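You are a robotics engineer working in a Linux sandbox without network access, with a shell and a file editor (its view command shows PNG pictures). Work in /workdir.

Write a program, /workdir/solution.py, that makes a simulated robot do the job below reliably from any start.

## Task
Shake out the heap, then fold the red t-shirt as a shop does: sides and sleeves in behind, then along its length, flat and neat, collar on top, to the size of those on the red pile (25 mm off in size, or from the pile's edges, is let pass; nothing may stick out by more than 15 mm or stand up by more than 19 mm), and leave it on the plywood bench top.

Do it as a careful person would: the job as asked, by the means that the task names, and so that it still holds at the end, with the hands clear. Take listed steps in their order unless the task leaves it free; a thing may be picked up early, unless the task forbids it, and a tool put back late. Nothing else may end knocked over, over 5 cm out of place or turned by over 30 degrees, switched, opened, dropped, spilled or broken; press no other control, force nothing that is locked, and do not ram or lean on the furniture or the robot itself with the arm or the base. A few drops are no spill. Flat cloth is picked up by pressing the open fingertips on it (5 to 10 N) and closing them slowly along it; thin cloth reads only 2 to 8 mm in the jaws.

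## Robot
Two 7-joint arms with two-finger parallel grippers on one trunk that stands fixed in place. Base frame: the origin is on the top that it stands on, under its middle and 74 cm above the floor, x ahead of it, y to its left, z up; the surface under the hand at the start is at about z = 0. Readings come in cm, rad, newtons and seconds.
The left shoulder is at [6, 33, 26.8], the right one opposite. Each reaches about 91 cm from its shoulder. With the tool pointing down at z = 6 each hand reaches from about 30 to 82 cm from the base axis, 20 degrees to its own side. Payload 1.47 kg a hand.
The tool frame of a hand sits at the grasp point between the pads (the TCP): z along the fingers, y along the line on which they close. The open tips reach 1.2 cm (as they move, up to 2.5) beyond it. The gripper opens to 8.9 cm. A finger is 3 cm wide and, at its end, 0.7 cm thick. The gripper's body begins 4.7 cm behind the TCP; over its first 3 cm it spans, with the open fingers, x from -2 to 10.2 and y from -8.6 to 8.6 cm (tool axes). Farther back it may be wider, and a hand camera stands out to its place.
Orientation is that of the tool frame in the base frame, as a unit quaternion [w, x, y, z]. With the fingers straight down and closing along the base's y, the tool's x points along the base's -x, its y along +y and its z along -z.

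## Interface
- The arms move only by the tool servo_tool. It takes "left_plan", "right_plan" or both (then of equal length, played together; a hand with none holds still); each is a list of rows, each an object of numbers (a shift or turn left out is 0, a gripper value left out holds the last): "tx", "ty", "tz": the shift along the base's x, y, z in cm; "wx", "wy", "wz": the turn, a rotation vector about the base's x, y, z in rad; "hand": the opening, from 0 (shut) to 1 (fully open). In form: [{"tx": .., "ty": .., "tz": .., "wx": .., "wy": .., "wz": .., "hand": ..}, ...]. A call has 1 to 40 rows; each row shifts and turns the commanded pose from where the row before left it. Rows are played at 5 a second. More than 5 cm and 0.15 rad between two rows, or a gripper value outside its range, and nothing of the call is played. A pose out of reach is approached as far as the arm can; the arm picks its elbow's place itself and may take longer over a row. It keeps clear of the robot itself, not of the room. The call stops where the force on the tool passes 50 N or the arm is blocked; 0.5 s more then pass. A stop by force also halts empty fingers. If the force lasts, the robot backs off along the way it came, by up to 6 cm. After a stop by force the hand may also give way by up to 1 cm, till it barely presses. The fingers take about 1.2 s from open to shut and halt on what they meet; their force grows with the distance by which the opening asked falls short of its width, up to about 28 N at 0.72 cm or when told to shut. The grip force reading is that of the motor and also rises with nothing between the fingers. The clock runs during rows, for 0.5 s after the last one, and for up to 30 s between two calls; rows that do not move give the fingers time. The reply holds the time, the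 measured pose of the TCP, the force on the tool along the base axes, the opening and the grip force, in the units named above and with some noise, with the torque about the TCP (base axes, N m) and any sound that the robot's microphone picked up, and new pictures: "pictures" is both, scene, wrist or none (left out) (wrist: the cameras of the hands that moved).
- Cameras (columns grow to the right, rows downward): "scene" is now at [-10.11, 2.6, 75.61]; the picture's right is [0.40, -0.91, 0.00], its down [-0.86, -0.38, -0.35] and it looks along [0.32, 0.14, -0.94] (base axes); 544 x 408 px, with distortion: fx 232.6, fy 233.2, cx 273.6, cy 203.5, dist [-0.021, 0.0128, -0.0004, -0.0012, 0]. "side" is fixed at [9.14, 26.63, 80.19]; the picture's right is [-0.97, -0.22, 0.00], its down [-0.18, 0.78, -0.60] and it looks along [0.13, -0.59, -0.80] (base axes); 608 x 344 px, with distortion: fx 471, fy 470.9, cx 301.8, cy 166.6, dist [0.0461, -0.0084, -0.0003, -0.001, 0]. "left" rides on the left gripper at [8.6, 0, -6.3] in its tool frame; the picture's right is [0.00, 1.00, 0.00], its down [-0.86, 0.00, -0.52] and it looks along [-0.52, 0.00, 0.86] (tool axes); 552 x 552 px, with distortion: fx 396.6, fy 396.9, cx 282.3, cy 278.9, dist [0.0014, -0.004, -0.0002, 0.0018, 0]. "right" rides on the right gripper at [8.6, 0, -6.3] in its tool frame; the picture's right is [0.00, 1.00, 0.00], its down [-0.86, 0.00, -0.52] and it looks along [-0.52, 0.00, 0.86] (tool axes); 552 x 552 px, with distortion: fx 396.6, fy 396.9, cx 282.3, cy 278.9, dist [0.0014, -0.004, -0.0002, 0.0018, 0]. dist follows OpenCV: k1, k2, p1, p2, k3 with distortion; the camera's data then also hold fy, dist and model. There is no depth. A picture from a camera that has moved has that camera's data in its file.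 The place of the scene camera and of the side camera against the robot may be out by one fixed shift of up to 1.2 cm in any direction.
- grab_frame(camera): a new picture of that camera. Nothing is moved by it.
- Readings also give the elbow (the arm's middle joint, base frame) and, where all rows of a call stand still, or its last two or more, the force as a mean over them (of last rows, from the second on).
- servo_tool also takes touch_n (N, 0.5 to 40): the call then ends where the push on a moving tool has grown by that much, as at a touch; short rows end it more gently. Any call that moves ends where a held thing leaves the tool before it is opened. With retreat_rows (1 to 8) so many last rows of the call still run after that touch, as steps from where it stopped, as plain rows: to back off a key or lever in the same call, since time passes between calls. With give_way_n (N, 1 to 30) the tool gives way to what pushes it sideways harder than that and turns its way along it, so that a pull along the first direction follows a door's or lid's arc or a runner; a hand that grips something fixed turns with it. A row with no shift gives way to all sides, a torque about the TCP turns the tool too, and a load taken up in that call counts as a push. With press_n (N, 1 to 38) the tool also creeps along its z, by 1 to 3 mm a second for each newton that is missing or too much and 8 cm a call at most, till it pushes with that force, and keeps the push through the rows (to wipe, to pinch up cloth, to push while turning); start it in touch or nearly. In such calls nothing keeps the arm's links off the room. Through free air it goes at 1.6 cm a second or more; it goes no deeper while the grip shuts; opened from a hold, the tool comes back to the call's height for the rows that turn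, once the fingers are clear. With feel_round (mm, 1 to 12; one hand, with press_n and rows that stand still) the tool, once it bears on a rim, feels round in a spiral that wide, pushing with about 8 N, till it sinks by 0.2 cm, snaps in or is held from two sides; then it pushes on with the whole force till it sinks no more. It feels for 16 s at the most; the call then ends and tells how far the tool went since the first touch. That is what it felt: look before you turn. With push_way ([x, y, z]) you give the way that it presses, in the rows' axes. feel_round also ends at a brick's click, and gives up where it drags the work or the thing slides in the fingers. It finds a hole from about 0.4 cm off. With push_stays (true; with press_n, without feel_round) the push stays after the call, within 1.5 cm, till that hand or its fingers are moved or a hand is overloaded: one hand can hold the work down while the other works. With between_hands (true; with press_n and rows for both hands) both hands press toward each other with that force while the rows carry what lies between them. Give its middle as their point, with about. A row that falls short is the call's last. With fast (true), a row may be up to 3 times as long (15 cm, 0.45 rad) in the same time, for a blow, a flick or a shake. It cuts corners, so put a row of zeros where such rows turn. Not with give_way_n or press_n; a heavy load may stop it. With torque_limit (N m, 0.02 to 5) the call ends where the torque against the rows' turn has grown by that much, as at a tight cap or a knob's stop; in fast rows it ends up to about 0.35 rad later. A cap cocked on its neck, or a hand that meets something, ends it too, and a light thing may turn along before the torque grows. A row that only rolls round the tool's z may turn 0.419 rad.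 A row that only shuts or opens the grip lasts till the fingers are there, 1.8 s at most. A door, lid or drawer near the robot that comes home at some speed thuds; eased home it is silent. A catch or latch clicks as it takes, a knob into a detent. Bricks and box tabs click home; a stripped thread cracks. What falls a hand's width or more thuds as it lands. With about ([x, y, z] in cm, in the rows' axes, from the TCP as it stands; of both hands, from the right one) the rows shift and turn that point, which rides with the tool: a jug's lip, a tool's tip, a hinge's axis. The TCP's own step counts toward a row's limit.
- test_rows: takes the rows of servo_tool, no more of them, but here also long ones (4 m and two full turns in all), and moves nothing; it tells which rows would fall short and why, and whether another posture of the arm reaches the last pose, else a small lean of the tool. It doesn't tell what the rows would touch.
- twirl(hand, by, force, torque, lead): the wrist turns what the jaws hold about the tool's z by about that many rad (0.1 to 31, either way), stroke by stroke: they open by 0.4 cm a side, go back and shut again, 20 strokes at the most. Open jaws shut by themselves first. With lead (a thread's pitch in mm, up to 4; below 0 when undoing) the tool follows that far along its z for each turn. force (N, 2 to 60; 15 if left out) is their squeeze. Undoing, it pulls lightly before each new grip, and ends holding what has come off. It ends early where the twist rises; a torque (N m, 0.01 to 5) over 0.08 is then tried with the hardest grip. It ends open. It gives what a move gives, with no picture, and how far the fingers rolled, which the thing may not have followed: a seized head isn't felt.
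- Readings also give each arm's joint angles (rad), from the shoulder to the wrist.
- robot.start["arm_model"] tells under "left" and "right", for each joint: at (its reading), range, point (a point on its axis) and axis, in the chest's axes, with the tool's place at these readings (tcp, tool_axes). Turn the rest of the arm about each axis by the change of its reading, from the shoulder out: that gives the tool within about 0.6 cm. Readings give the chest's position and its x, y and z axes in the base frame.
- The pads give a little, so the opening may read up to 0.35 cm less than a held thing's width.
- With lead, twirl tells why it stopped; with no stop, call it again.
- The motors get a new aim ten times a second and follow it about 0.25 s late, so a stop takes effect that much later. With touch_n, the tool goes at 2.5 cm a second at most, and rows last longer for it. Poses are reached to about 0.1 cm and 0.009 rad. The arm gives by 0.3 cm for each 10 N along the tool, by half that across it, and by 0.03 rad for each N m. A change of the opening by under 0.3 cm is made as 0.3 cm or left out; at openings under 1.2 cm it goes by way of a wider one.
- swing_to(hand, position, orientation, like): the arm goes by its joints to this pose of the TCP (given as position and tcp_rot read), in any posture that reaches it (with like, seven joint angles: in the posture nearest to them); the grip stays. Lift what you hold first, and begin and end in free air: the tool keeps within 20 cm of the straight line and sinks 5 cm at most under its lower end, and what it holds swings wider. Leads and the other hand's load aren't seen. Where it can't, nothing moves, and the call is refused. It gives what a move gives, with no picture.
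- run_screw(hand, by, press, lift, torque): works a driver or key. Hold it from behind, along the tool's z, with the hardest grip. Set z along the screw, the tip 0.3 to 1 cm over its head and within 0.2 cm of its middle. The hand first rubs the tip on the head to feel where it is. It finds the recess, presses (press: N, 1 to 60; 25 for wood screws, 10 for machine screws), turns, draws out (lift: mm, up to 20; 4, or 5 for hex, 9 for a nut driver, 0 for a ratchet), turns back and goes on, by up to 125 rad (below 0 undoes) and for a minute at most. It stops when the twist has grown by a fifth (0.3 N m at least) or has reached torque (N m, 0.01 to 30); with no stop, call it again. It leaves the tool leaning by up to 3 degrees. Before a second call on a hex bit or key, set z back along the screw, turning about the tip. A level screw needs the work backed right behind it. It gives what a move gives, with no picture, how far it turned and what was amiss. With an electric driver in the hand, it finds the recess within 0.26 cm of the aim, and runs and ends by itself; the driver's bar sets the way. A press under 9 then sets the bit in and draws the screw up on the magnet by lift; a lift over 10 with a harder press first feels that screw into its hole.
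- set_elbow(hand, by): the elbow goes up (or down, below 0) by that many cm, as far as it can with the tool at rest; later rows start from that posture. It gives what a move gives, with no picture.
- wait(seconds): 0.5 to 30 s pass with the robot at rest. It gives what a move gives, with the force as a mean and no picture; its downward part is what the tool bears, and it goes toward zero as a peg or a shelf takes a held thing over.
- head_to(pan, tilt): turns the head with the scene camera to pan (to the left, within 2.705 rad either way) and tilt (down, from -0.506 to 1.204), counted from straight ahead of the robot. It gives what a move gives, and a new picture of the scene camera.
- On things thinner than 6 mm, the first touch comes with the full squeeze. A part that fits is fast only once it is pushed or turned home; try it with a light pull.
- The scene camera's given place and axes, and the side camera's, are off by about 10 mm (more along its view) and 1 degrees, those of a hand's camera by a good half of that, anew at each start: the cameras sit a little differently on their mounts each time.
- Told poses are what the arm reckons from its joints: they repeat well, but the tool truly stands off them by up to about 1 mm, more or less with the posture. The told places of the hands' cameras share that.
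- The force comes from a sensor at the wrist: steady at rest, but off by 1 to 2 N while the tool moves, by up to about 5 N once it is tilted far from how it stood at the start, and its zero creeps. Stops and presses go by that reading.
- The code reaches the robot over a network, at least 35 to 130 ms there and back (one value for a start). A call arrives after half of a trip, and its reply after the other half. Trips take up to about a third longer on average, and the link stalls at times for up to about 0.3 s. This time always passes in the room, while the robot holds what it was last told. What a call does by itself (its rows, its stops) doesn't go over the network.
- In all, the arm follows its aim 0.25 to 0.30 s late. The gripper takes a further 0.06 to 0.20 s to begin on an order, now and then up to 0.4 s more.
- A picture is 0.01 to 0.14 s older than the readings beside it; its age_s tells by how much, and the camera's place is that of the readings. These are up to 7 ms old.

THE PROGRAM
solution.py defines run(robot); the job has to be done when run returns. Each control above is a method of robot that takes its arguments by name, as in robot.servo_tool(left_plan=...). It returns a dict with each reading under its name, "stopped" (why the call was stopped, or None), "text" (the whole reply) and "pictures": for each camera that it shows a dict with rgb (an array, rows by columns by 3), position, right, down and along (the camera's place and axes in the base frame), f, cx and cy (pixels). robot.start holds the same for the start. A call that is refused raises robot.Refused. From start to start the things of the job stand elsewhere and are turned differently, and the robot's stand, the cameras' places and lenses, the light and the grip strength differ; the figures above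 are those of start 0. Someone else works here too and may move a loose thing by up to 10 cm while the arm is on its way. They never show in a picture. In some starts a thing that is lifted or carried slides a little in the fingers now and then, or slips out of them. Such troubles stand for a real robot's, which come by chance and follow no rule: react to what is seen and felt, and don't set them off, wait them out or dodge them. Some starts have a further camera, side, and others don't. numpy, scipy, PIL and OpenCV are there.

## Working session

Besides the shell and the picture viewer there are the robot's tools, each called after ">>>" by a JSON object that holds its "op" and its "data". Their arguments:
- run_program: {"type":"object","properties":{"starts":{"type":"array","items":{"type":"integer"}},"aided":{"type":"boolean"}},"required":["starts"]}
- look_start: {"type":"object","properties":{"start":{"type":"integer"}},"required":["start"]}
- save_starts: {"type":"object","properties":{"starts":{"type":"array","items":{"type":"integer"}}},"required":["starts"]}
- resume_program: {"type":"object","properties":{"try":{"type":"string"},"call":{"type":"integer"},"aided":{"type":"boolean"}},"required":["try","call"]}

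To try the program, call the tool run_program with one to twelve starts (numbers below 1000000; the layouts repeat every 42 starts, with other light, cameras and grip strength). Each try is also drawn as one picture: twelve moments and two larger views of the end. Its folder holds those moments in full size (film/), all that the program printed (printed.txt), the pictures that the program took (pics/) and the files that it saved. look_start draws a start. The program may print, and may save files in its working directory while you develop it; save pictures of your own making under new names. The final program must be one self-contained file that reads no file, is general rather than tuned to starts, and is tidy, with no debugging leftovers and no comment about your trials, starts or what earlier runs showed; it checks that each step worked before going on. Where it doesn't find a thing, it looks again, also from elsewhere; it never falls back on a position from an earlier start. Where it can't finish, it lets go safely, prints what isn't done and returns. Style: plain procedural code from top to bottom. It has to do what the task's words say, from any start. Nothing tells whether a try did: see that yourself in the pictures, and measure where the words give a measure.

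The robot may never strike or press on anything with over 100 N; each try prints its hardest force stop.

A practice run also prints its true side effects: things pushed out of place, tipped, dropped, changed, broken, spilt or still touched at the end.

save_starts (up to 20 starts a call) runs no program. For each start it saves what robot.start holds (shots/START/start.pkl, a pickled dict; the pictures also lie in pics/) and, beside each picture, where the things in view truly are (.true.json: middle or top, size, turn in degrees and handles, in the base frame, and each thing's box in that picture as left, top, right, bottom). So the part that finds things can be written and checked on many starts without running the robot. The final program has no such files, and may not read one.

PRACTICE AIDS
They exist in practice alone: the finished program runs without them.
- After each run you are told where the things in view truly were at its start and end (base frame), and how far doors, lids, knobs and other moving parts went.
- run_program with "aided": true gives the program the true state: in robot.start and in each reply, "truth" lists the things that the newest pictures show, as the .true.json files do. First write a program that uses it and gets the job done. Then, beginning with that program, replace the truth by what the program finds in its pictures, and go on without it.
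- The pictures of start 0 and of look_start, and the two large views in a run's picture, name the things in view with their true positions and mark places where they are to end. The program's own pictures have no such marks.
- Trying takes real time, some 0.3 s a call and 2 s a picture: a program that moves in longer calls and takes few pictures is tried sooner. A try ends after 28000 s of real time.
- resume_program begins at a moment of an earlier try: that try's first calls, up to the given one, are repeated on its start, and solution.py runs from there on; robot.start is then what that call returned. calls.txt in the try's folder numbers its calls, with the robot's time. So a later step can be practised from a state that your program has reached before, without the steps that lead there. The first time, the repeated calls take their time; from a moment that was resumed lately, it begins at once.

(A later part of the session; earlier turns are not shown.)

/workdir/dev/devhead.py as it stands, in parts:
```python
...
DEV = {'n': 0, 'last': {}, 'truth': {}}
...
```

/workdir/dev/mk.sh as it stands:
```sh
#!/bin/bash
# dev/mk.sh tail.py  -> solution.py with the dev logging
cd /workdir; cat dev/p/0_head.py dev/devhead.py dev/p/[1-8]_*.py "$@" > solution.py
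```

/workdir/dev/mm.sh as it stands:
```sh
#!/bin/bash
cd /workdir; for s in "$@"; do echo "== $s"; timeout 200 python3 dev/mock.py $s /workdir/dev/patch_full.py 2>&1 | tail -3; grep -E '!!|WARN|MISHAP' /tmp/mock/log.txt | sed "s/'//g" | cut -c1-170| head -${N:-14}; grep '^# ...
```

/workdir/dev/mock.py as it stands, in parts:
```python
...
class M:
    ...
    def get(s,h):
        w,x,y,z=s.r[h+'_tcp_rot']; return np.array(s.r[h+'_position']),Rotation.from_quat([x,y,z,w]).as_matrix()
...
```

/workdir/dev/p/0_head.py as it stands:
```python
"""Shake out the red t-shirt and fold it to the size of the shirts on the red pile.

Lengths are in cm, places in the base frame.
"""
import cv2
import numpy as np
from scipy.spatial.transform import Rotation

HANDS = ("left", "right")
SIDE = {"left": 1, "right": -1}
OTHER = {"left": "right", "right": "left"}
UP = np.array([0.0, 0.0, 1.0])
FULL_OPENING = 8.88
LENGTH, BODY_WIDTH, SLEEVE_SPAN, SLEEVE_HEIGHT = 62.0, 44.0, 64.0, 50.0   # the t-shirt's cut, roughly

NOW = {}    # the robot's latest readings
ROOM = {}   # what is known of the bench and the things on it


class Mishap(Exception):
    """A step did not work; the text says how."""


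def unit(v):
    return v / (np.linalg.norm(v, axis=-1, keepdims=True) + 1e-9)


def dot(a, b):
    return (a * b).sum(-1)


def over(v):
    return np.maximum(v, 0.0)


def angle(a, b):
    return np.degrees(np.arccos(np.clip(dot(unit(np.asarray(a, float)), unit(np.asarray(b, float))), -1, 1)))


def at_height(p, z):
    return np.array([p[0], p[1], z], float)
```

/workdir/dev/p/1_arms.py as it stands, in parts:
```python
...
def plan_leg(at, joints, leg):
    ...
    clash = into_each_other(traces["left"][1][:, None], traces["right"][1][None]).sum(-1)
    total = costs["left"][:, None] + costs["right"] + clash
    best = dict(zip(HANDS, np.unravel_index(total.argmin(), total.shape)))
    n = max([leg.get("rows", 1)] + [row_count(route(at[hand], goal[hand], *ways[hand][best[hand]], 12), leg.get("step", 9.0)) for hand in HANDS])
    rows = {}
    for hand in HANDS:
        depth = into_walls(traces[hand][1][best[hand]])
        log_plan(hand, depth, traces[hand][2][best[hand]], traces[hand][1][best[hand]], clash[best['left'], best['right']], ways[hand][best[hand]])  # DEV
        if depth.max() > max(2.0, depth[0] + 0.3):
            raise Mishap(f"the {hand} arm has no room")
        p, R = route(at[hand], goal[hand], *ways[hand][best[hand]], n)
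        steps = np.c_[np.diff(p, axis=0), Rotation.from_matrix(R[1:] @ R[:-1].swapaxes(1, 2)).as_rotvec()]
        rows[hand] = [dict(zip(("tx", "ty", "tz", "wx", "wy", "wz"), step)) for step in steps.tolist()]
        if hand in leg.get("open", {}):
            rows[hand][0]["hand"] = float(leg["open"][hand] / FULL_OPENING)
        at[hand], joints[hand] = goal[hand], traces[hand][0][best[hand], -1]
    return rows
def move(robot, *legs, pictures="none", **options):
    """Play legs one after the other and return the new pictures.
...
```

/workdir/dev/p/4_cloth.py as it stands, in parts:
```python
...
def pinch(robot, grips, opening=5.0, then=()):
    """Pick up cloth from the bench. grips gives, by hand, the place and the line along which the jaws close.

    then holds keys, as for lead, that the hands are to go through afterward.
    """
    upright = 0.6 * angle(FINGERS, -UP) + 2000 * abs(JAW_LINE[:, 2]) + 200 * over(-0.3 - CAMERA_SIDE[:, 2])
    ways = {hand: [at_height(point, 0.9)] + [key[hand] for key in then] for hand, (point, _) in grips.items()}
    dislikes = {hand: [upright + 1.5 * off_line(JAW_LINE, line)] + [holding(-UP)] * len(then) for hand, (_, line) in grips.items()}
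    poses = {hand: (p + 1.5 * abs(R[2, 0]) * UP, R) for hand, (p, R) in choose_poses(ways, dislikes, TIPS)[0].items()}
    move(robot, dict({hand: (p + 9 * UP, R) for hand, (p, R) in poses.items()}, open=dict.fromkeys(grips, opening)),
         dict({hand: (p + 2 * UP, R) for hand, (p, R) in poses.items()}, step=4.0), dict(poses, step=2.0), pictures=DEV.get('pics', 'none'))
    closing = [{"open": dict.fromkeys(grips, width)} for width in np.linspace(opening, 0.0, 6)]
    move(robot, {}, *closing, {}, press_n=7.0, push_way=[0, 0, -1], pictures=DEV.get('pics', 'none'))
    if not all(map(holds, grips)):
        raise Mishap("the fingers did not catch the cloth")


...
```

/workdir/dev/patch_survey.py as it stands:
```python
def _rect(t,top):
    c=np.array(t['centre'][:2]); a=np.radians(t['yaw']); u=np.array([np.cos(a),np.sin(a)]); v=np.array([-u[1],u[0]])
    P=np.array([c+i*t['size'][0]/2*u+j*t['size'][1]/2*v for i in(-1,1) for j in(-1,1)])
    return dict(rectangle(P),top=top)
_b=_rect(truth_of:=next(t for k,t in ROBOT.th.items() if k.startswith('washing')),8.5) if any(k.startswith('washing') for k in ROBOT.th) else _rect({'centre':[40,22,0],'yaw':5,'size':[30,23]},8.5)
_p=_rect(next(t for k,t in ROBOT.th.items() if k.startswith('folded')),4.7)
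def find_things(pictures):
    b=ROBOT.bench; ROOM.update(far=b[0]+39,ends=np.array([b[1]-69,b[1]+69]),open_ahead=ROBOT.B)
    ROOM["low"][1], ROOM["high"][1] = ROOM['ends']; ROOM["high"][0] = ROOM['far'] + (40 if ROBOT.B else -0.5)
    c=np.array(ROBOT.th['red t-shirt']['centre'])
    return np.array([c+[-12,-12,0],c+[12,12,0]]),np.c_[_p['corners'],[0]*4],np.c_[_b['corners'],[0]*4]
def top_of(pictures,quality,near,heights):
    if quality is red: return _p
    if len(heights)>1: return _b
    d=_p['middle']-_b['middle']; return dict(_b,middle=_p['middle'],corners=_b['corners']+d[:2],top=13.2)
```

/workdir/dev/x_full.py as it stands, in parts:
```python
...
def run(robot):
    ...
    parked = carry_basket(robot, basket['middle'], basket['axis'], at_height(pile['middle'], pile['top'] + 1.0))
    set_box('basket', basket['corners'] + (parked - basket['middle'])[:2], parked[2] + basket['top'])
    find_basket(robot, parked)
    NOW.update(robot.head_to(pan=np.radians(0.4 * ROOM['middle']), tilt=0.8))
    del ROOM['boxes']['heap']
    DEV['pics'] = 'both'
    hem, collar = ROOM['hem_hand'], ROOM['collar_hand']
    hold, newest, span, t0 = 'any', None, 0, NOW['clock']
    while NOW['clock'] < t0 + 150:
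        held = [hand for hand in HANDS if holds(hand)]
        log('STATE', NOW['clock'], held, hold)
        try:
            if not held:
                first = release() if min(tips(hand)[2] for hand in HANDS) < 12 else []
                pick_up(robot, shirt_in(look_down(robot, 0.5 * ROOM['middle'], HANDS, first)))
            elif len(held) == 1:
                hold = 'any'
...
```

```bash
cd /workdir; cat dev/p/2_eyes.py dev/p/3_survey.py
```

```text
# ---------------------------------------------------------------- seeing

LENS = np.array([8.6, 0.0, -6.3])             # a hand camera's place in its tool frame
GAZE = AXES @ np.array([-0.33, 0.0, 0.94])    # the middle of what it sees ahead of the fingers


def view_pose(hand, eye, target):
    return choose_pose(hand, eye, 2 * angle(GAZE, np.subtract(target, eye)), LENS)


def camera_axes(picture):
    return np.array([picture["right"], picture["down"], picture["along"]], float)


def camera_matrix(picture):
    return np.array([[picture["f"], 0, picture["cx"]], [0, picture.get("fy", picture["f"]), picture["cy"]], [0, 0, 1.0]])


def project(picture, points):
    seen = (np.asarray(points, float) - picture["position"]) @ camera_axes(picture).T
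    x, y = (np.clip(seen[..., k] / np.maximum(seen[..., 2], 1e-3), -2, 2) for k in (0, 1))
    k1, k2, p1, p2, k3 = picture.get("dist", np.zeros(5))
    r2 = x * x + y * y
    gain = 1 + r2 * (k1 + r2 * (k2 + r2 * k3))
    bent = np.stack([x * gain + 2 * p1 * x * y + p2 * (r2 + 2 * x * x), y * gain + p1 * (r2 + 2 * y * y) + 2 * p2 * x * y], -1)
    K = camera_matrix(picture)
    return bent * [K[0, 0], K[1, 1]] + K[:2, 2]


def rays(picture, pixels):
    flat = cv2.undistortPoints(np.asarray(pixels, float).reshape(-1, 1, 2), camera_matrix(picture),
                               np.asarray(picture.get("dist", np.zeros(5)), float)).reshape(-1, 2)
    return unit(np.c_[flat, np.ones(len(flat))] @ camera_axes(picture))


def behind_robot(picture):
    """The pixels of a picture that the robot covers."""
    if "covered" in picture:
        return picture["covered"]
    covered = np.zeros(picture["rgb"].shape[:2], np.uint8)
    readings = picture["readings"]
    balls = [((4.0 - 0.15 * z, 0.0, z), 4.5) for z in range(0, 60, 4)]
    for hand in HANDS:
        p, R, points, _ = chain(hand, np.array([readings[hand + "_joint angles"]]))
        arm = list(zip(arm_balls(hand, points[:, 3], points[:, 5], p, R)[0], np.minimum(BALL_RADII, 7.0) + 0.5))
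        balls += [(at_height(shoulder_of(hand), z), 7.0) for z in range(2, 28, 5)] + (arm[:5] if hand == picture["name"] else arm)
    for middle, radius in balls:
        seen = camera_axes(picture) @ (np.asarray(middle) - picture["position"])
        if seen[2] > max(radius, 0.55 * np.linalg.norm(seen)):
            size = picture["f"] * radius / seen[2] * np.sqrt(np.linalg.norm(seen) / seen[2])
            cv2.circle(covered, project(picture, middle).astype(int).tolist(), int(size), 1, -1)
    if picture["name"] in HANDS:
        half = readings[picture["name"] + "_grip_width"] / 22
        side = np.array([[half + 0.10, 0.10], [half + 0.20, 0.45], [half + 0.38, 0.75]])
        outline = np.r_[side, side[::-1] * [-1, 1]] * picture["f"] + [picture["cx"], picture["cy"]]
        cv2.fillPoly(covered, [outline.astype(np.int32)], 1)
    picture["covered"] = covered > 0
    return picture["covered"]


def log_colours(picture):
    if "colours" not in picture:
        picture["colours"] = np.log(cv2.GaussianBlur(picture["rgb"].astype(np.float32), (0, 0), 0.8) + 4)
    return picture["colours"]


def cleaned(mask, size=3):
    return cv2.morphologyEx(mask.astype(np.uint8), cv2.MORPH_OPEN, cv2.getStructuringElement(cv2.MORPH_ELLIPSE, (size, size)))


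def red(picture):
    return cv2.morphologyEx(cleaned(log_colours(picture) @ [1, -1.55, 0.55] > 0.4), cv2.MORPH_CLOSE, np.ones((3, 3), np.uint8))


def warmth(picture):
    return cv2.blur(log_colours(picture) @ [1, -1.25, 0.25], (3, 3))


def grey(picture):
    return cleaned(warmth(picture) < ROOM["wood"][picture["name"]] - 0.075, 5)


def brightness(picture):
    return log_colours(picture) @ [0.6, 0.3, 0.1]


def grid(xs, ys, z):
    return np.stack(np.broadcast_arrays(np.asarray(xs, float)[:, None], np.asarray(ys, float), z), -1)


def sample(picture, values, points):
    """A picture's values at a grid of points in the room; NaN where a point is not in view."""
    uv = project(picture, points).astype(np.float32)
    values = np.where(behind_robot(picture), np.nan, values).astype(np.float32)
    return cv2.remap(values, uv[..., 0], uv[..., 1], cv2.INTER_LINEAR, borderValue=np.nan)


def merged(pictures, quality, points):
    """The mean of a quality, such as red, over the pictures that show each point."""
    layers = np.array([sample(picture, quality(picture), points) for picture in pictures])
    count = np.isfinite(layers).sum(0)
    return np.where(count > 0, np.nansum(layers, 0) / np.maximum(count, 1), np.nan)


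def blobs(mask, least):
    """The connected parts of a mask that have at least so many cells, the largest first."""
    count, labels, stats, _ = cv2.connectedComponentsWithStats(mask.astype(np.uint8), connectivity=4)
    return [labels == k for k in 1 + np.argsort(-stats[1:, 4]) if stats[k, 4] >= least]


def rectangle(points):
    """The smallest rectangle round level points: its middle, long axis, length, width and corners."""
    box = cv2.boxPoints(cv2.minAreaRect(np.asarray(points)[:, :2].astype(np.float32))).astype(float)
    long, short = sorted((box[1] - box[0], box[2] - box[1]), key=np.linalg.norm, reverse=True)
    return {"middle": at_height(box.mean(0), 0), "axis": at_height(unit(long), 0), "length": np.linalg.norm(long),
            "width": np.linalg.norm(short), "corners": box}


def set_box(name, points, top, margin=0.0):
    """Note something that the arms have to keep clear of."""
    ROOM["boxes"][name] = at_height(points.min(0) - margin, -10.0), at_height(points.max(0) + margin, top)


# ---------------------------------------------------------------- the bench and the things on it

def look_round(robot, height):
    """Pictures of the whole bench from the hands' cameras."""
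    pictures = []
    for eye, target in (((50, 24), (34, 8)), ((48, 32), (24, 55)), ((50, 33), (52, 72)), ((52, 26), (68, 16))):
        leg = {hand: view_pose(hand, (eye[0], eye[1] * SIDE[hand], height), (target[0], target[1] * SIDE[hand], 0)) for hand in HANDS}
        pictures += move(robot, dict(leg, open=dict.fromkeys(HANDS, 0.0), rows=6), pictures="wrist").values()
    return pictures


def open_ahead(pictures, far):
    """Whether two pictures agree on a floor beyond the bench's far edge; if not, a wall is taken to stand there."""
    floor = grid(np.arange(far + 25, far + 90), np.arange(-40, 40), -74.0)
    layers = [sample(picture, brightness(picture), floor) for picture in pictures]
    layers = [cv2.GaussianBlur(layer, (7, 7), 1.5) for layer in layers]
    layers = [layer - cv2.blur(layer, (11, 1)) for layer in layers]
    both = np.isfinite(layers[0] + layers[1])
    log('  floor', both.sum(), np.corrcoef(layers[0][both], layers[1][both])[0, 1].round(2), layers[0][both].std().round(4))  # DEV
    return both.sum() > 500 and np.corrcoef(layers[0][both], layers[1][both])[0, 1] > 0.5


def find_things(pictures):
    """Note the bench's edges, and return roughly where the heap, the pile and the basket (or None) are."""
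    ROOM["wood"] = {picture["name"]: np.percentile(warmth(picture)[:320][red(picture)[:320] == 0], 65) for picture in pictures[:2]}
    points = grid(np.arange(-10, 90, 0.5), np.arange(-110, 110, 0.5), 0.0)
    x, y = points[..., 0], points[..., 1]
    greys, reds = merged(pictures, grey, points), merged(pictures, red, points)
    top = blobs(cleaned(greys < 0.3, 7), 4000)
    if not top:
        raise Mishap("the bench was not seen")
    far = np.percentile(np.where(top[0], x, 0).max(0)[abs(y[0]) < 40], 60)
    spans = [np.percentile(y[top[0] & (abs(x - strip) < 4)], [0.5, 99.5]) for strip in (4.0, far - 6)]
    ends = np.array([max(spans[0][0], spans[1][0]), min(spans[0][1], spans[1][1])])
    ROOM.update(far=far, ends=ends, open_ahead=open_ahead(pictures[-2:], far))
    ROOM["low"][1], ROOM["high"][1] = ends
    ROOM["high"][0] = far + 40 if ROOM["open_ahead"] else far - 0.5
    on_bench = (x < far - 1.5) & (y > ends[0] + 1) & (y < ends[1] - 1)
    cloths = [points[blob] for blob in blobs(cleaned((reds > 0.5) & on_bench, 7), 800)[:2]]
    if len(cloths) < 2:
        raise Mishap("the heap and the pile were not both seen")
    heap, pile = sorted(cloths, key=len)
    baskets = blobs(cleaned((greys > 0.9) & on_bench & (x > 13), 21), 800)
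    DEV['maps'] = greys, reds  # DEV
    return heap, pile, points[baskets[0]] if baskets else None


def top_of(pictures, quality, near, heights):
    """The rectangle of a thing's top, at the one of the heights where the pictures agree best on its outline."""
    xs, ys = near[0] + np.arange(-30, 30, 0.3), near[1] + np.arange(-26, 26, 0.3)
    masks = []
    for picture in pictures:
        rows, columns = np.indices(picture["rgb"].shape[:2])[:, ::4, ::4]
        ray = rays(picture, np.stack([columns, rows], -1))
        foot = picture["position"] - ray * picture["position"][2] / np.minimum(ray[:, 2:], -0.01)
        inside = (foot[:, 0] < ROOM["far"] - 1) & (abs(foot[:, 1] - ROOM["ends"].mean()) < np.ptp(ROOM["ends"]) / 2 - 1)
        inside = cv2.resize(inside.reshape(rows.shape).astype(np.uint8), picture["rgb"].shape[1::-1], interpolation=cv2.INTER_NEAREST)
        masks.append(np.where(inside | (quality is red), quality(picture), np.nan))
    layers = [np.array([sample(picture, mask, grid(xs, ys, z)) for picture, mask in zip(pictures, masks)]) for z in heights]
    best = int(np.argmin([np.nanmean(abs(layer[0] - layer[-1])) for layer in layers]))
    parts = blobs(cleaned((layers[best] > 0.5).any(0) & ~(layers[best] < 0.5).any(0), 11), 3000)
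    if not parts:
        raise Mishap("a thing on the bench was not seen from close by")
    points = grid(xs, ys, heights[best])
    part = min(parts, key=lambda part: np.linalg.norm(points[part].mean(0)[:2] - near[:2]))
    return dict(rectangle(points[part]), top=heights[best])


def look_closely(robot, near, level=0.0):
    """Two pictures of a place on the bench from above."""
    hand = "left" if near[1] > 0 else "right"
    outward = unit((near - shoulder_of(hand)) * [1, 1, 0])
    eye = at_height(near + outward * max(6.0, 44.0 - np.linalg.norm((near - shoulder_of(hand))[:2])), 55.0)
    p, R = view_pose(hand, eye, at_height(near, level + 5.0))
    aside = 6.0 * np.cross(UP, outward)
    first = move(robot, {hand: (p + aside, R), OTHER[hand]: rest_pose(OTHER[hand]), "open": {hand: 0.0}}, pictures="wrist")
    return [first[hand], move(robot, {hand: (p - aside, R), "rows": 4}, pictures="wrist")[hand]]


def survey(robot):
    """Find the bench, the heap, the pile and the basket, and measure the last two."""
    heap, pile, basket = find_things(look_round(robot, 56.0 + 4 * ROOM["rounds"]))
    log('  bench', ROOM['far'], ROOM['ends'], ROOM['open_ahead'], 'heap', heap.mean(0), len(heap), 'pile', pile.mean(0), len(pile), 'basket', None if basket is None else basket.mean(0))  # DEV
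    pile_side = int(pile[:, 1].mean() > heap[:, 1].mean())
    beyond = ROOM["ends"][1 - pile_side] + np.array([4.0, 60.0]) * (1 - 2 * pile_side)
    set_box("beyond", np.c_[[-20.0, 90.0], beyond], 6.0)
    set_box("further", np.c_[[-20.0, 90.0], beyond + 10 * (1 - 2 * pile_side)], 45.0)
    ROOM["high" if pile_side == 0 else "low"][1] = beyond[1]
    set_box("heap", heap, 15.0, 1.0)
    ROOM["pile"] = top_of(look_closely(robot, pile.mean(0)), red, pile.mean(0), np.arange(1.0, 10.0, 0.4))
    set_box("pile", ROOM["pile"]["corners"], ROOM["pile"]["top"] + 3.0, 1.0)
    ROOM["basket"] = None if basket is None else top_of(look_closely(robot, basket.mean(0)), grey, basket.mean(0), np.arange(4.0, 14.0, 0.4))
    log('  pile', {k: np.round(v, 1).tolist() for k, v in ROOM['pile'].items() if k != 'corners'}, '\n  basket', {k: np.round(v, 2).tolist() for k, v in ROOM['basket'].items() if k != 'corners'}, '\n ', [(t['centre'], t['yaw']) for t in (truth('folded'), truth('washing')) if t])  # DEV


def plan_work():
    """Choose which way the shirt is to lie, where it is spread, and where it ends, clear of the basket's place."""
    basket, (low, high) = ROOM["basket"], ROOM["boxes"]["pile"]
    pile_side = np.sign(low[1] + high[1] - ROOM["ends"].sum())
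    free = np.array([ROOM["ends"][0] + 2, low[1] - 3] if pile_side > 0 else [high[1] + 3, ROOM["ends"][1] - 2])
    last = free.copy()
    if basket:
        last[int(pile_side < 0)] = pile_side * ((pile_side * basket["corners"][:, 1]).max() + 2)
    way = 1 if last.mean() < 0 else -1
    size = ROOM["pile"]["length"] + 0.8, ROOM["pile"]["width"]
    ROOM.update(free=free, way=way, size=size, collar_hand=HANDS[way < 0], hem_hand=HANDS[way > 0],
                middle=np.clip(-8.0 * way, free[0] + LENGTH / 2, free[1] - LENGTH / 2),
                side_fold=ROOM["far"] + (0.5 if ROOM["open_ahead"] else -8.0),
                last_fold=way * min(max(0.0, (way * last).min() + size[0]), (way * last).max()))
    log('  work', {k: ROOM[k] for k in ('free', 'way', 'size', 'middle', 'side_fold', 'last_fold')}, last)  # DEV


# ---------------------------------------------------------------- making room

def find_basket(robot, near):
    """Where the basket stands now, close to near, the middle of its foot."""
    basket, pictures = ROOM["basket"], look_closely(robot, near, near[2])
    size = np.round(np.array([basket["width"], basket["length"]]) / 0.3).astype(int)
    finds = []
    for turn in np.radians(np.arange(-24, 25, 2)):
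        R = turn_about(UP, turn) @ np.array([basket["axis"], np.cross(UP, basket["axis"]), UP]).T
        points = near + grid(np.arange(-30, 30, 0.3), np.arange(-27, 27, 0.3), basket["top"]) @ R.T
        layer = np.nan_to_num(merged(pictures, grey, points) - 0.6)
        sums = [cv2.boxFilter(layer, -1, (size + more).tolist(), normalize=False, borderType=cv2.BORDER_CONSTANT) for more in (-10, 0, 10)]
        score = (2 * sums[1] - sums[0] - sums[2]) / (10 * size.sum())
        finds.append((score.max(), points.reshape(-1, 3)[score.argmax()] - basket["top"] * UP, R[:, 0]))
    score, foot, axis = max(finds, key=lambda find: find[0])
    log('  basket at', round(score, 2), foot, np.degrees(np.arctan2(axis[1], axis[0])).round(), (truth('washing') or {}).get('centre'))  # DEV
    if score < 0.35:
        raise Mishap("the basket was not seen")
    return foot, axis


def basket_way(foot, goal):
    """Where the basket's foot goes on a way round the front of the bench, a little above what lies beneath."""
    half = np.ptp(ROOM["basket"]["corners"], axis=0) / 2
    front = max(ROOM["far"] - half[0] - 4.0, foot[0], goal[0])
    corners = np.array([foot[:2], [front, foot[1]], [front, goal[1]], goal[:2]])
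    along = np.r_[0, np.cumsum(np.linalg.norm(np.diff(corners, axis=0), axis=1))]
    steps = np.linspace(0, along[-1], int(along[-1] / 6.0) + 2)
    way = np.c_[np.interp(steps, along, corners[:, 0]), np.interp(steps, along, corners[:, 1]), np.full(len(steps), 2.5)]
    for name in ("pile", "heap"):
        low, high = ROOM["boxes"][name]
        above = ((way[:, :2] + half > low[:2]) & (way[:, :2] - half < high[:2])).all(1)
        for step in steps[above]:
            way[:, 2] = np.maximum(way[:, 2], high[2] + 2.0 - 0.7 * over(abs(steps - step) - 7.0))
    return way


def carry_basket(robot, foot, axis, goal):
    """Take the basket by its rim and set the middle of its foot on goal. Gives where the foot came to rest."""
    basket = ROOM["basket"]
    way = np.r_[[foot], basket_way(foot, goal), [goal + 2.5 * UP]]
    choices = []
    for hand, side, turn in np.ndindex(2, 2, 2):
        hand, rim, jaws = HANDS[hand], (1 - 2 * side) * np.cross(UP, axis), (1 - 2 * turn) * np.cross(UP, axis)
        R = np.array([np.cross(UP, jaws), jaws, -UP]).T
        places = way + rim * (basket["width"] / 2 - 0.6) + (basket["top"] - 1.8) * UP
        cost, _, joints = strain(hand, places, np.broadcast_to(R, (len(way), 3, 3)))
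        choices.append((cost.max() + 0.2 * abs(joints[:, 6]).max(), hand, places, R))
    cost, hand, places, R = min(choices, key=lambda choice: choice[0])
    log('  basket choices', [round(float(c[0]), 1) for c in choices], 'heights', way[:, 2])  # DEV
    aside = easy_pose(OTHER[hand], (40.0, -38.0 * SIDE[hand], 62.0))
    move(robot, {hand: (places[0] + 16 * UP, R), OTHER[hand]: aside, "open": {hand: 5.0}}, {hand: (places[0] + 6 * UP, R), "step": 4.0})
    move(robot, {hand: (places[0], R), "step": 0.5}, touch_n=8.0)
    if NOW["stopped"] or not (move(robot, {"open": {hand: 0.0}}) or holds(hand)):
        raise Mishap("the basket's rim was missed")
    move(robot, *[{hand: (p, R), "step": 8.0} for p in places[1:-1]], {hand: (places[-1], R), "step": 3.0})
    move(robot, {hand: shifted(hand, -5.0 * UP), "step": 0.5}, touch_n=4.0)
    level = foot[2] + pose(hand)[0][2] - places[0][2]
    log('  set down at', level)  # DEV
    move(robot, {"open": {hand: 5.0}, "rows": 3}, {hand: shifted(hand, 16 * UP), "step": 6.0})
    return at_height(goal, level)
```

```bash
cd /workdir; cat dev/devhead.py; cat dev/replay.py; cat dev/mock.py dev/patch_full.py; nproc; free -g
```

```text
import time as _time, sys as _sys, pickle as _pickle
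np.set_printoptions(suppress=True, precision=1, linewidth=200)
DEV = {'n': 0, 'last': {}, 'truth': {}}
def log(*a):
    with open('log.txt', 'a') as f:
        print(*a, file=f)
def truth(name='red t-shirt'):
    for k, v in DEV['truth'].items():
        if k.startswith(name): return v
def _note(r, tag):
    t = _time.time()
    log(f"#{DEV['n']} [{t-DEV.setdefault('t0',t):5.0f} cpu {_time.process_time():.1f}] {r.get('clock')} {tag} {r.get('stopped') or ''} {'WARN ' + str(DEV['warn']) if DEV.get('warn') else ''} {'SOUND '+str([l for l in r['text'].splitlines() if 'sound' in l or 'heard' in l]) if ('sound' in r['text'] or 'heard' in r['text']) else ''}")
    with open('calls.pkl', 'ab') as f:
        _pickle.dump(dict({k: v for k, v in r.items() if k != 'pictures'}, n=DEV['n'], tag=tag, pictures={c: {k: v for k, v in p.items() if k != 'rgb'} for c, p in (r.get('pictures') or {}).items()},
                          ROOM=dict(ROOM) if r.get('pictures') else None), f)
    DEV['n'] += 1; DEV['warn'] = {}
    for h in HANDS:
        if h + '_position' not in r: continue
        v = np.r_[r[h + '_joint angles'], r[h + '_grip_width']]
        if h not in DEV['last'] or np.abs(v - DEV['last'][h]).max() > 0.01:
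            log(f"    {h[0]} {r[h+'_position']} F {r.get(h+'_mean force', r[h+'_wrist_force'])} w {r[h+'_grip_width']}/{r[h+'_grasp_force']} q {[round(v,1) for v in r[h+'_joint angles']]} el {[round(v) for v in r[h+'_elbow']]} off {np.linalg.norm(posture(h, np.array(r[h+'_position']), Rotation.from_quat(np.roll(r[h+'_tcp_rot'], -1)).as_matrix())[0][2] - r[h+'_elbow']):.0f} tilt {np.degrees(np.arccos(-Rotation.from_quat(np.roll(r[h+'_tcp_rot'], -1)).as_matrix()[2,2])):.0f}")
        DEV['last'][h] = v
    if r.get('pictures'):
        for th in r.get('truth', []):
            DEV['truth'][th['name']] = th
            if th['name'] == 'red t-shirt': log('    T', th['own_corners'], 'neck', th['neck'], 'open', th['lies_open'], 'top', th['top_z'], {k: v for k, v in th.items() if k not in ('name', 'own_corners', 'neck', 'lies_open', 'top_z', 'box', 'corners', 'centre')} or '')
            if th['name'].startswith('washing') and th['centre'] != DEV.get('basket'):
                DEV['basket'] = th['centre']; log('    B', th['centre'], th['yaw'], 'tilt', th['tilt'])
class Logged:
    def __init__(s, robot):
        s._r = robot; s.start = robot.start; s.Refused = robot.Refused
        _note(robot.start, 'start')
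    def __getattr__(s, name):
        f = getattr(s._r, name)
        def call(**k):
            fr = _sys._getframe(1); names = []
            while fr and fr.f_code.co_name != 'run' and len(names) < 4:
                names.append(fr.f_code.co_name); fr = fr.f_back
            n = len(k.get('left_plan') or k.get('right_plan') or [])
            try: r = f(**k)
            except s.Refused as e:
                log('REFUSED', name, names, e); raise
            _note(r, f"{name if name != 'servo_tool' else str(n)+'rows'} {'<'.join(x for x in names if x != 'move')}")
            return r
        return call
def log_plan(hand, depth, short, balls, clash, way):
    v = {'walls': (depth.max(), 0.5), 'short': (short.max(), 2.5), 'clash': (clash, 2)}
    for name, (low, high) in ROOM['boxes'].items():
        d = over(BALL_RADII - np.linalg.norm(over(low - balls) + over(balls - high), axis=-1))[..., 3:].max(0)
        v[f'{name}/{d.argmax()+3}'] = d.max(), 1.0
    W = DEV.setdefault('warn', {})
    for k, (x, lim) in v.items():
        if x > lim: W[hand[0] + ' ' + k] = max(round(float(x), 1), W.get(hand[0] + ' ' + k, 0))
    if way[1]: W[hand[0] + ' long'] = 1
"""load pictures of a run as the program sees them: calls = open_run('009_start1'); calls[n]['pictures'][cam]"""
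import json,re,ast,cv2,numpy as np,pickle,os,glob,sys
os.makedirs('/tmp/mock',exist_ok=True); _src=open('/workdir/solution.py').read(); os.chdir('/tmp/mock')
exec(_src)
log=print
def open_run(d,load=True):
    d=d if d.startswith('/') else '/workdir/runs/'+d
    calls=[]
    with open(d+'/calls.pkl','rb') as f:
        while True:
            try: calls.append(pickle.load(f))
            except Exception: break
    files={c:sorted(glob.glob(d+f'/pics/*_{c}.png')) for c in ('left','right','scene','side')}
    cur={}
    for r in calls:
        cur=dict(cur,**{k:v for k,v in r.items() if k not in('pictures','ROOM')})
        r['T']=next((t for t in r.get('truth',[]) if t['name']=='red t-shirt'),None)
        for c,p in r['pictures'].items():
            f=files[c].pop(0) if files[c] else None
            p.update(name=c,readings=cur,file=f,n=r['n'])
            if load and f: p['rgb']=cv2.imread(f)[...,::-1].copy()
    NOW.update(calls[0]); ROOM.clear(); ROOM.update([r['ROOM'] for r in calls if r['ROOM'] is not None][-1])
    return calls
def at_call(calls,n):
    for r in calls[:n+1]: NOW.update({k:v for k,v in r.items() if k not in('pictures','ROOM')})
def sheet(ims,cols,out='/workdir/dev/t.png',scale=1):
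    ims=[cv2.resize(i,None,fx=scale,fy=scale,interpolation=cv2.INTER_AREA if scale<1 else cv2.INTER_CUBIC) for i in ims]
    h=max(i.shape[0] for i in ims); w=max(i.shape[1] for i in ims); rows=(len(ims)+cols-1)//cols
    o=np.zeros((rows*h,cols*w,3),np.uint8)
    for k,im in enumerate(ims):
        if im.ndim==2: im=np.dstack([im]*3)
        y=k//cols*h;x=k%cols*w;o[y:y+im.shape[0],x:x+im.shape[1]]=im
    cv2.imwrite(out,o[...,::-1])
def label(im,t,y=14):
    im=np.ascontiguousarray(im); cv2.putText(im,str(t),(3,y),0,0.5,(255,255,0),1); return im
"""joint-level mock: python3 dev/mock.py START [patch.py]  (catches exceptions, reports near hits)"""
import pickle, os, copy, sys, json, glob
src=open(os.environ.get('SOL','/workdir/solution.py')).read(); os.makedirs('/tmp/mock',exist_ok=True); os.chdir('/tmp/mock')
if os.path.exists('log.txt'): os.remove('log.txt')
exec(src)
PULL=float(os.environ.get('PULL',0.0))
def _rodr(axis, a):
    x, y, z = axis
    K = np.array([[0, -z, y], [z, 0, -x], [-y, x, 0]])
    return np.eye(3) + np.sin(a) * K + (1 - np.cos(a)) * K @ K
def _fk(m, q):
    R, t = np.eye(3), np.array([0, 0, 26.8]); pts, axes = [], []
    for k in range(7):
        p, a = np.array(m['point'][k]), np.array(m['axis'][k]); a = a / np.linalg.norm(a)
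        pts.append(R @ p + t); axes.append(R @ a)
        Q = _rodr(a, q[k] - m['at'][k]); t = t + R @ (p - Q @ p); R = R @ Q
    return R @ np.array(m['tcp']) + t, R @ np.array(m['tool_axes']).T, np.array(pts), np.array(axes)
def _ik(m,q,p,R,n=4,pull=0):
    lim=np.array(m['range'])
    for it in range(n):
        pp,RR,pts,axes=_fk(m,q)
        e=np.r_[p-pp,30*Rotation.from_matrix(R@RR.T).as_rotvec()]
        J=np.r_[np.cross(axes,pp-pts).T,30*axes.T]
        dq=J.T@np.linalg.solve(J@J.T+1*np.eye(6),e)
        if pull and it==0:
            nv=np.linalg.svd(J)[2][-1]; dq=dq-pull*nv*(nv@((q-lim.mean(1))/(lim[:,1]-lim[:,0])**2*37))
        q=np.clip(q+dq*min(1,0.3/(np.abs(dq).max()+1e-9)),lim[:,0]+.02,lim[:,1]-.02)
    pp,RR,pts,axes=_fk(m,q)
    return q,np.linalg.norm(np.r_[p-pp,30*Rotation.from_matrix(R@RR.T).as_rotvec()]),pts
class M:
    class Refused(Exception): pass
    def __init__(s,i):
        s.start=pickle.load(open(f'/workdir/shots/{i}/start.pkl','rb'))
        th={}
        for f in glob.glob(f'/workdir/shots/{i}/pics/*.true.json'):
            for t in json.load(open(f))['things']: th[t['name']]=t
        b=th['plywood bench top']['top']; s.bench=b
        if not any(k.startswith('folded') for k in th):
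            th['folded']={'name':'folded','centre':[20,b[1]-40,3.7] if b[0]>25 else [36,b[1]+34,3.7],'yaw':90,'size':[28.6,37.2,2]}
        s.start['truth']=list(th.values()); s.th=th
        s.r=copy.deepcopy(s.start); s.m=s.start['arm_model']; s.B=b[0]<25
    def out(s): return s.r
    def put(s,h,p,R,q=None):
        x,y,z,w=Rotation.from_matrix(R).as_quat()
        s.r[h+'_position']=np.round(p,2).tolist(); s.r[h+'_tcp_rot']=[w,x,y,z]
        q,e,pts=_ik(s.m[h],np.array(s.r[h+'_joint angles'] if q is None else q),np.array(p),R,4,PULL)
        s.r[h+'_joint angles']=q.tolist(); s.r[h+'_elbow']=pts[3].tolist()
        return e,pts
    def get(s,h):
        w,x,y,z=s.r[h+'_tcp_rot']; return np.array(s.r[h+'_position']),Rotation.from_quat([x,y,z,w]).as_matrix()
    def swing_to(s,hand,position,orientation,like=None):
        w,x,y,z=orientation; s.put(hand,position,Rotation.from_quat([x,y,z,w]).as_matrix(),like); s.r['clock']+=3.5; return s.out()
    def head_to(s,**k): s.r['clock']+=1.3; return s.out()
    def wait(s,**k): return s.out()
    def grab_frame(s,camera): return s.out()
    def servo_tool(s,left_plan=None,right_plan=None,fast=False,**k):
        plans={h:pl for h,pl in (('left',left_plan),('right',right_plan)) if pl}
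        n=len(left_plan or right_plan); assert 1<=n<=40
        assert not (fast and 'press_n' in k)
        bad={}
        def warn(key,v,i):
            if v>0 and v>bad.get(key,(0,0))[0]: bad[key]=(round(float(v),1),i)
        for i in range(n):
            balls={}
            for h in HANDS:
                p,R=s.get(h)
                if h in plans:
                    row=plans[h][i]
                    d=np.array([row.get(a,0) for a in('tx','ty','tz')]);w=np.array([row.get(a,0) for a in('wx','wy','wz')])
                    assert np.linalg.norm(d)<=(15 if fast else 5) and np.linalg.norm(w)<=(.45 if fast else .15),(d,w)
                    s.put(h,p+d/2,Rotation.from_rotvec(w/2).as_matrix()@R)
                    p,R=p+d,Rotation.from_rotvec(w).as_matrix()@R
                    e,pts=s.put(h,p,R); warn(h+' short',e-1,i)
                    if 'hand' in row:
                        assert 0<=row['hand']<=1
                        s.r[h+'_grip_width']=max(row['hand']*8.88,0.4); s.r[h+'_grasp_force']=25 if row['hand']<0.04 else 0
                else: pts=_fk(s.m[h],np.array(s.r[h+'_joint angles']))[2]
                sh,el,wr=np.array([6,33*SIDE[h],26.8]),pts[3],pts[5]
                B=np.r_[[sh+t*(el-sh) for t in (.3,.65,1)],[el+t*(wr-el) for t in (.35,.7,1)],p+HAND_BALLS@R.T]
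                balls[h]=B; rad=BALL_RADII[-len(B):]
                if s.B: warn(h+' backwall',-10.5-el[0],i); warn(h+' sidewall',(B[:,1]+rad+1).max()-(s.bench[1]+69),i)
                else: warn(h+' farwall',(B[:,0]+rad).max()-(s.bench[0]+39),i); warn(h+' sidewall',(s.bench[1]-69)-(B[:,1]-rad-1).min(),i)
                warn(h+' table',(rad-B[:,2]).max(),i); warn(h+' j7',abs(s.r[h+'_joint angles'][6])-2.9,i)
            warn('arms',-(np.linalg.norm(balls['left'][:,None]-balls['right'],axis=-1)-rad[:,None]-rad).min(),i)
        s.r['clock']=round(s.r['clock']+0.2*n+0.6,1)
        if bad: log('  !!',bad,'of',n)
        return s.out()
if __name__=='__main__':
    ROBOT=M(int(sys.argv[1]))
    if len(sys.argv)>2: exec(open(sys.argv[2]).read())
    run(ROBOT)
exec(open('/workdir/dev/patch_survey.py').read())
def find_basket(robot,near):
    look_closely(robot,near,near[2]); return near,_b['axis']
_S={'tip':iter([45,20,19,19,19,19,19]),'n':0}
_cl=catch_lowest
def catch_lowest(robot,holder):
    _S['z']=next(_S['tip']); return _cl(robot,holder)
def lowest_ray(picture,near):
    _S['n']+=1; o=np.array([[-10,0,75],[60,30,30],[30,-30,30]][_S['n']%3],float)
    return o,unit(np.array([37,0.4*ROOM['middle'],_S['z']])-o)
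def _poly(P):
    g=grid(np.arange(0,90,.25),np.arange(-100,100,.25),0.7); m=np.zeros(g.shape[:2],np.uint8)
    cv2.fillPoly(m,[np.array([[(y+100)*4,x*4] for x,y in P],np.int32)],1); return g[m>0]
def shirt_in(pictures):
    c=sys._getframe(1); w,m,f=ROOM['way'],ROOM['middle'],ROOM['side_fold']
    if c.f_code.co_name=='take_near_corner':
        y=c.f_locals['y']
        return _poly([(62,y-35),(62,y+35),(32,y+14*w),(24,y-10*w)]) if abs(c.f_locals['way'][1])<0.6 else _poly([(62,y-30),(62,y+30),(22,y+22),(22,y-22)])
    k=_S['k']=_S.get('k',-1)+1
    if k==0:
        h=np.array(ROBOT.th['red t-shirt']['centre']); return _poly([(h[0]+12*np.cos(a),h[1]+12*np.sin(a)) for a in np.arange(0,6.2,.7)])
    U=lambda u:m+w*(u-31)
    if k==1: return _poly([(f,U(0)),(f,U(60)),(f-23,U(62)),(f-35,U(57)),(f-46,U(50)),(f-41,U(36)),(f-36,U(38)),(f-36,U(0))])
    return _poly([(f,U(0)),(f,U(60)),(f-6,U(62)),(f-22,U(62)),(f-28,U(60)),(f-28,U(0))])
def nearest_corner(hand): return (0 if (hand==ROOM['hem_hand'])==(os.environ.get('SW','0')=='0') else 2),0
_st=M.servo_tool
def _servo(s,**k):
    if k.get('touch_n')==3.0:
        for h in HANDS: k[h+'_plan']=k[h+'_plan'][:8]
    return _st(s,**k)
M.servo_tool=_servo
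for h in HANDS: ROBOT.r[h+'_grasp_force']=0
_lc=look_closely
def look_closely(*a):
    r=_lc(*a)
    for h in HANDS: ROBOT.r[h+'_grasp_force']=NOW[h+'_grasp_force']=0
    return r
2
               total        used        free      shared  buff/cache   available
Mem:               3           0           3           0           0           3
Swap:              0           0           0
```

```bash
cd /workdir; export OPENBLAS_NUM_THREADS=1; dev/mk.sh dev/x_full.py; N=20 dev/mm.sh 1 17 5 23 11
```

```text
== 1
<string>:63: RuntimeWarning: invalid value encountered in arccos
#31 [    3 cpu 3.5] 68.3 12rows catch_lowest<catch_lowest  WARN {r long: 1} 
#36 [    4 cpu 4.0] 78.1 5rows shake  WARN {l short: 3.2} 
#54 [    8 cpu 8.4] 129.9 grab_frame    
== 17
<string>:63: RuntimeWarning: invalid value encountered in arccos
#36 [    4 cpu 3.9] 76.9 5rows shake  WARN {l short: 3.1} 
#46 [    6 cpu 6.5] 108.3 13rows pinch<take_near_side<fold_near_side  WARN {r pile/10: 3.5} 
#47 [    6 cpu 6.6] 110.5 8rows pinch<take_near_side<fold_near_side  WARN {r pile/10: 3.5} 
#48 [    7 cpu 7.0] 113.9 14rows fold_near_side  WARN {r pile/10: 3.5} 
  !! {arms: (0.7, 10)} of 13
#50 [    7 cpu 7.3] 119.9 13rows pinch<fold_length  WARN {l clash: 5.2, r clash: 5.2} 
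  !! {arms: (0.5, 7)} of 8
#51 [    7 cpu 7.3] 122.1 8rows pinch<fold_length  WARN {l clash: 5.1, r clash: 5.1} 
  !! {arms: (1.0, 23)} of 27
#52 [    8 cpu 8.2] 128.1 27rows fold_length  WARN {l clash: 8.6, r clash: 8.6, r short: 7.3} 
  !! {arms: (1.5, 5)} of 16
#53 [    8 cpu 8.4] 131.9 16rows look_down  WARN {l clash: 8.3, r clash: 8.3} 
#54 [    8 cpu 8.4] 131.9 grab_frame    
== 5
<string>:63: RuntimeWarning: invalid value encountered in arccos
  !! {arms: (1.4, 7)} of 11
#39 [    4 cpu 4.2] 82.7 11rows pinch<take_near_corner  WARN {l clash: 4.7, r clash: 4.7} 
#46 [    6 cpu 5.9] 105.7 11rows pinch<take_near_side<fold_near_side  WARN {l pole/4: 1.3} 
#47 [    6 cpu 6.0] 107.9 8rows pinch<take_near_side<fold_near_side  WARN {l pole/4: 1.3} 
#50 [    6 cpu 6.6] 116.3 10rows pinch<fold_length  WARN {l basket/12: 1.7} 
#51 [    6 cpu 6.7] 118.5 8rows pinch<fold_length  WARN {l basket/12: 1.7} 
#52 [    7 cpu 7.6] 125.3 31rows fold_length  WARN {l basket/12: 1.6} 
#54 [    7 cpu 7.7] 128.3 grab_frame    
== 23
  !! {arms: (1.3, 5)} of 11
#39 [    4 cpu 4.0] 82.7 11rows pinch<take_near_corner  WARN {l clash: 9.0, r clash: 9.0} 
#43 [    4 cpu 4.6] 91.9 5rows shake  WARN {r short: 3.5} 
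MISHAP the left arm has no room
#53 [    7 cpu 7.4] 125.3 2rows   WARN {l clash: 2.7, r clash: 2.7, l walls: 2.2} 
MISHAP the left arm has no room
#79 [   12 cpu 12.4] 192.7 2rows   WARN {l walls: 2.9} 
#79 [   12 cpu 12.4] 192.7 2rows   WARN {'l walls': 2.9} 
== 11
#12 [    1 cpu 0.8] 26.0 13rows carry_basket  WARN {l heap/10: 3.2} 
#13 [    1 cpu 0.9] 26.8 1rows carry_basket  WARN {l heap/10: 3.3} 
#14 [    1 cpu 1.0] 31.6 21rows carry_basket  WARN {l heap/12: 1.0} 
#36 [    3 cpu 3.4] 74.3 5rows shake  WARN {r short: 3.3} 
#54 [    7 cpu 7.2] 125.9 grab_frame    
```

```bash
cd /workdir; python3 - <<'E'
import re
p='dev/p/4_cloth.py'; s=open(p).read()
old='''    move(robot, {}, *closing, {}, press_n=7.0, push_way=[0, 0, -1], pictures=DEV.get('pics', 'none'))
'''
new='''    try:  # DEV
        move(robot, {}, *closing, {}, press_n=7.0, push_way=[0, 0, -1], pictures=DEV.get('pics', 'none'))
    except robot.Refused:  # DEV
        for hand in grips: move(robot, {}, *[{"open": {hand: width}} for width in np.linspace(opening, 0.0, 6)], {}, press_n=7.0, push_way=[0, 0, -1], pictures=DEV.get('pics', 'none'))  # DEV
'''
assert old in s; s=s.replace(old,new); open(p,'w').write(s)
p='dev/p/1_arms.py'; s=open(p).read()
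s=s.replace("if depth.max() > max(2.0, depth[0] + 0.3):","if depth.max() > max(3.0, depth[0] + 0.5):"); open(p,'w').write(s)
p='dev/devhead.py'; s=open(p).read()
s=s.replace("np.degrees(np.arccos(-Rotation.from_quat(np.roll(r[h+'_tcp_rot'], -1)).as_matrix()[2,2]))","angle(Rotation.from_quat(np.roll(r[h+'_tcp_rot'], -1)).as_matrix()[:,2], -UP)"); open(p,'w').write(s)
p='dev/x_full.py'; s=open(p).read()
s=s.replace("t0 + 150","t0 + 130")
open(p,'w').write(s)
E
export OPENBLAS_NUM_THREADS=1; dev/mk.sh dev/x_full.py; N=20 dev/mm.sh 23; SW=1 dev/mm.sh 2
```

```text
== 23
  !! {arms: (1.3, 5)} of 11
#39 [    4 cpu 4.2] 82.7 11rows pinch<take_near_corner  WARN {l clash: 9.0, r clash: 9.0} 
#43 [    4 cpu 4.7] 91.9 5rows shake  WARN {r short: 3.5} 
  !! {arms: (0.1, 5), left sidewall: (3.2, 14)} of 15
#53 [    7 cpu 7.6] 127.9 15rows look_down  WARN {l clash: 2.7, r clash: 2.7, l walls: 2.2} 
#54 [    7 cpu 7.6] 127.9 grab_frame    
== 2
#12 [    1 cpu 0.9] 26.8 13rows carry_basket  WARN {r heap/11: 3.0} 
#13 [    1 cpu 0.9] 27.6 1rows carry_basket  WARN {r heap/11: 3.0} 
#14 [    1 cpu 1.1] 33.2 25rows carry_basket  WARN {r heap/11: 3.0} 
#24 [    2 cpu 2.3] 54.1 17rows catch_lowest<catch_lowest  WARN {r short: 2.7} 
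#36 [    3 cpu 3.5] 76.7 5rows shake  WARN {l short: 3.3} 
  !! {arms: (0.7, 8)} of 12
#46 [    5 cpu 5.0] 101.5 12rows pinch<take_near_corner  WARN {l clash: 4.2, r short: 7.0, r clash: 4.2} 
  !! {right farwall: (1.4, 24)} of 33
#51 [    6 cpu 6.6] 117.9 33rows lay_and_fold  WARN {r walls: 1.9} 
  !! {left short: (32.4, 24)} of 25
#59 [    8 cpu 8.3] 142.1 25rows fold_length  WARN {l short: 35.7} 
  !! {left short: (32.4, 2)} of 16
#60 [    8 cpu 8.4] 145.9 16rows look_down  WARN {l short: 34.4} 
#61 [    8 cpu 8.4] 145.9 grab_frame    
```

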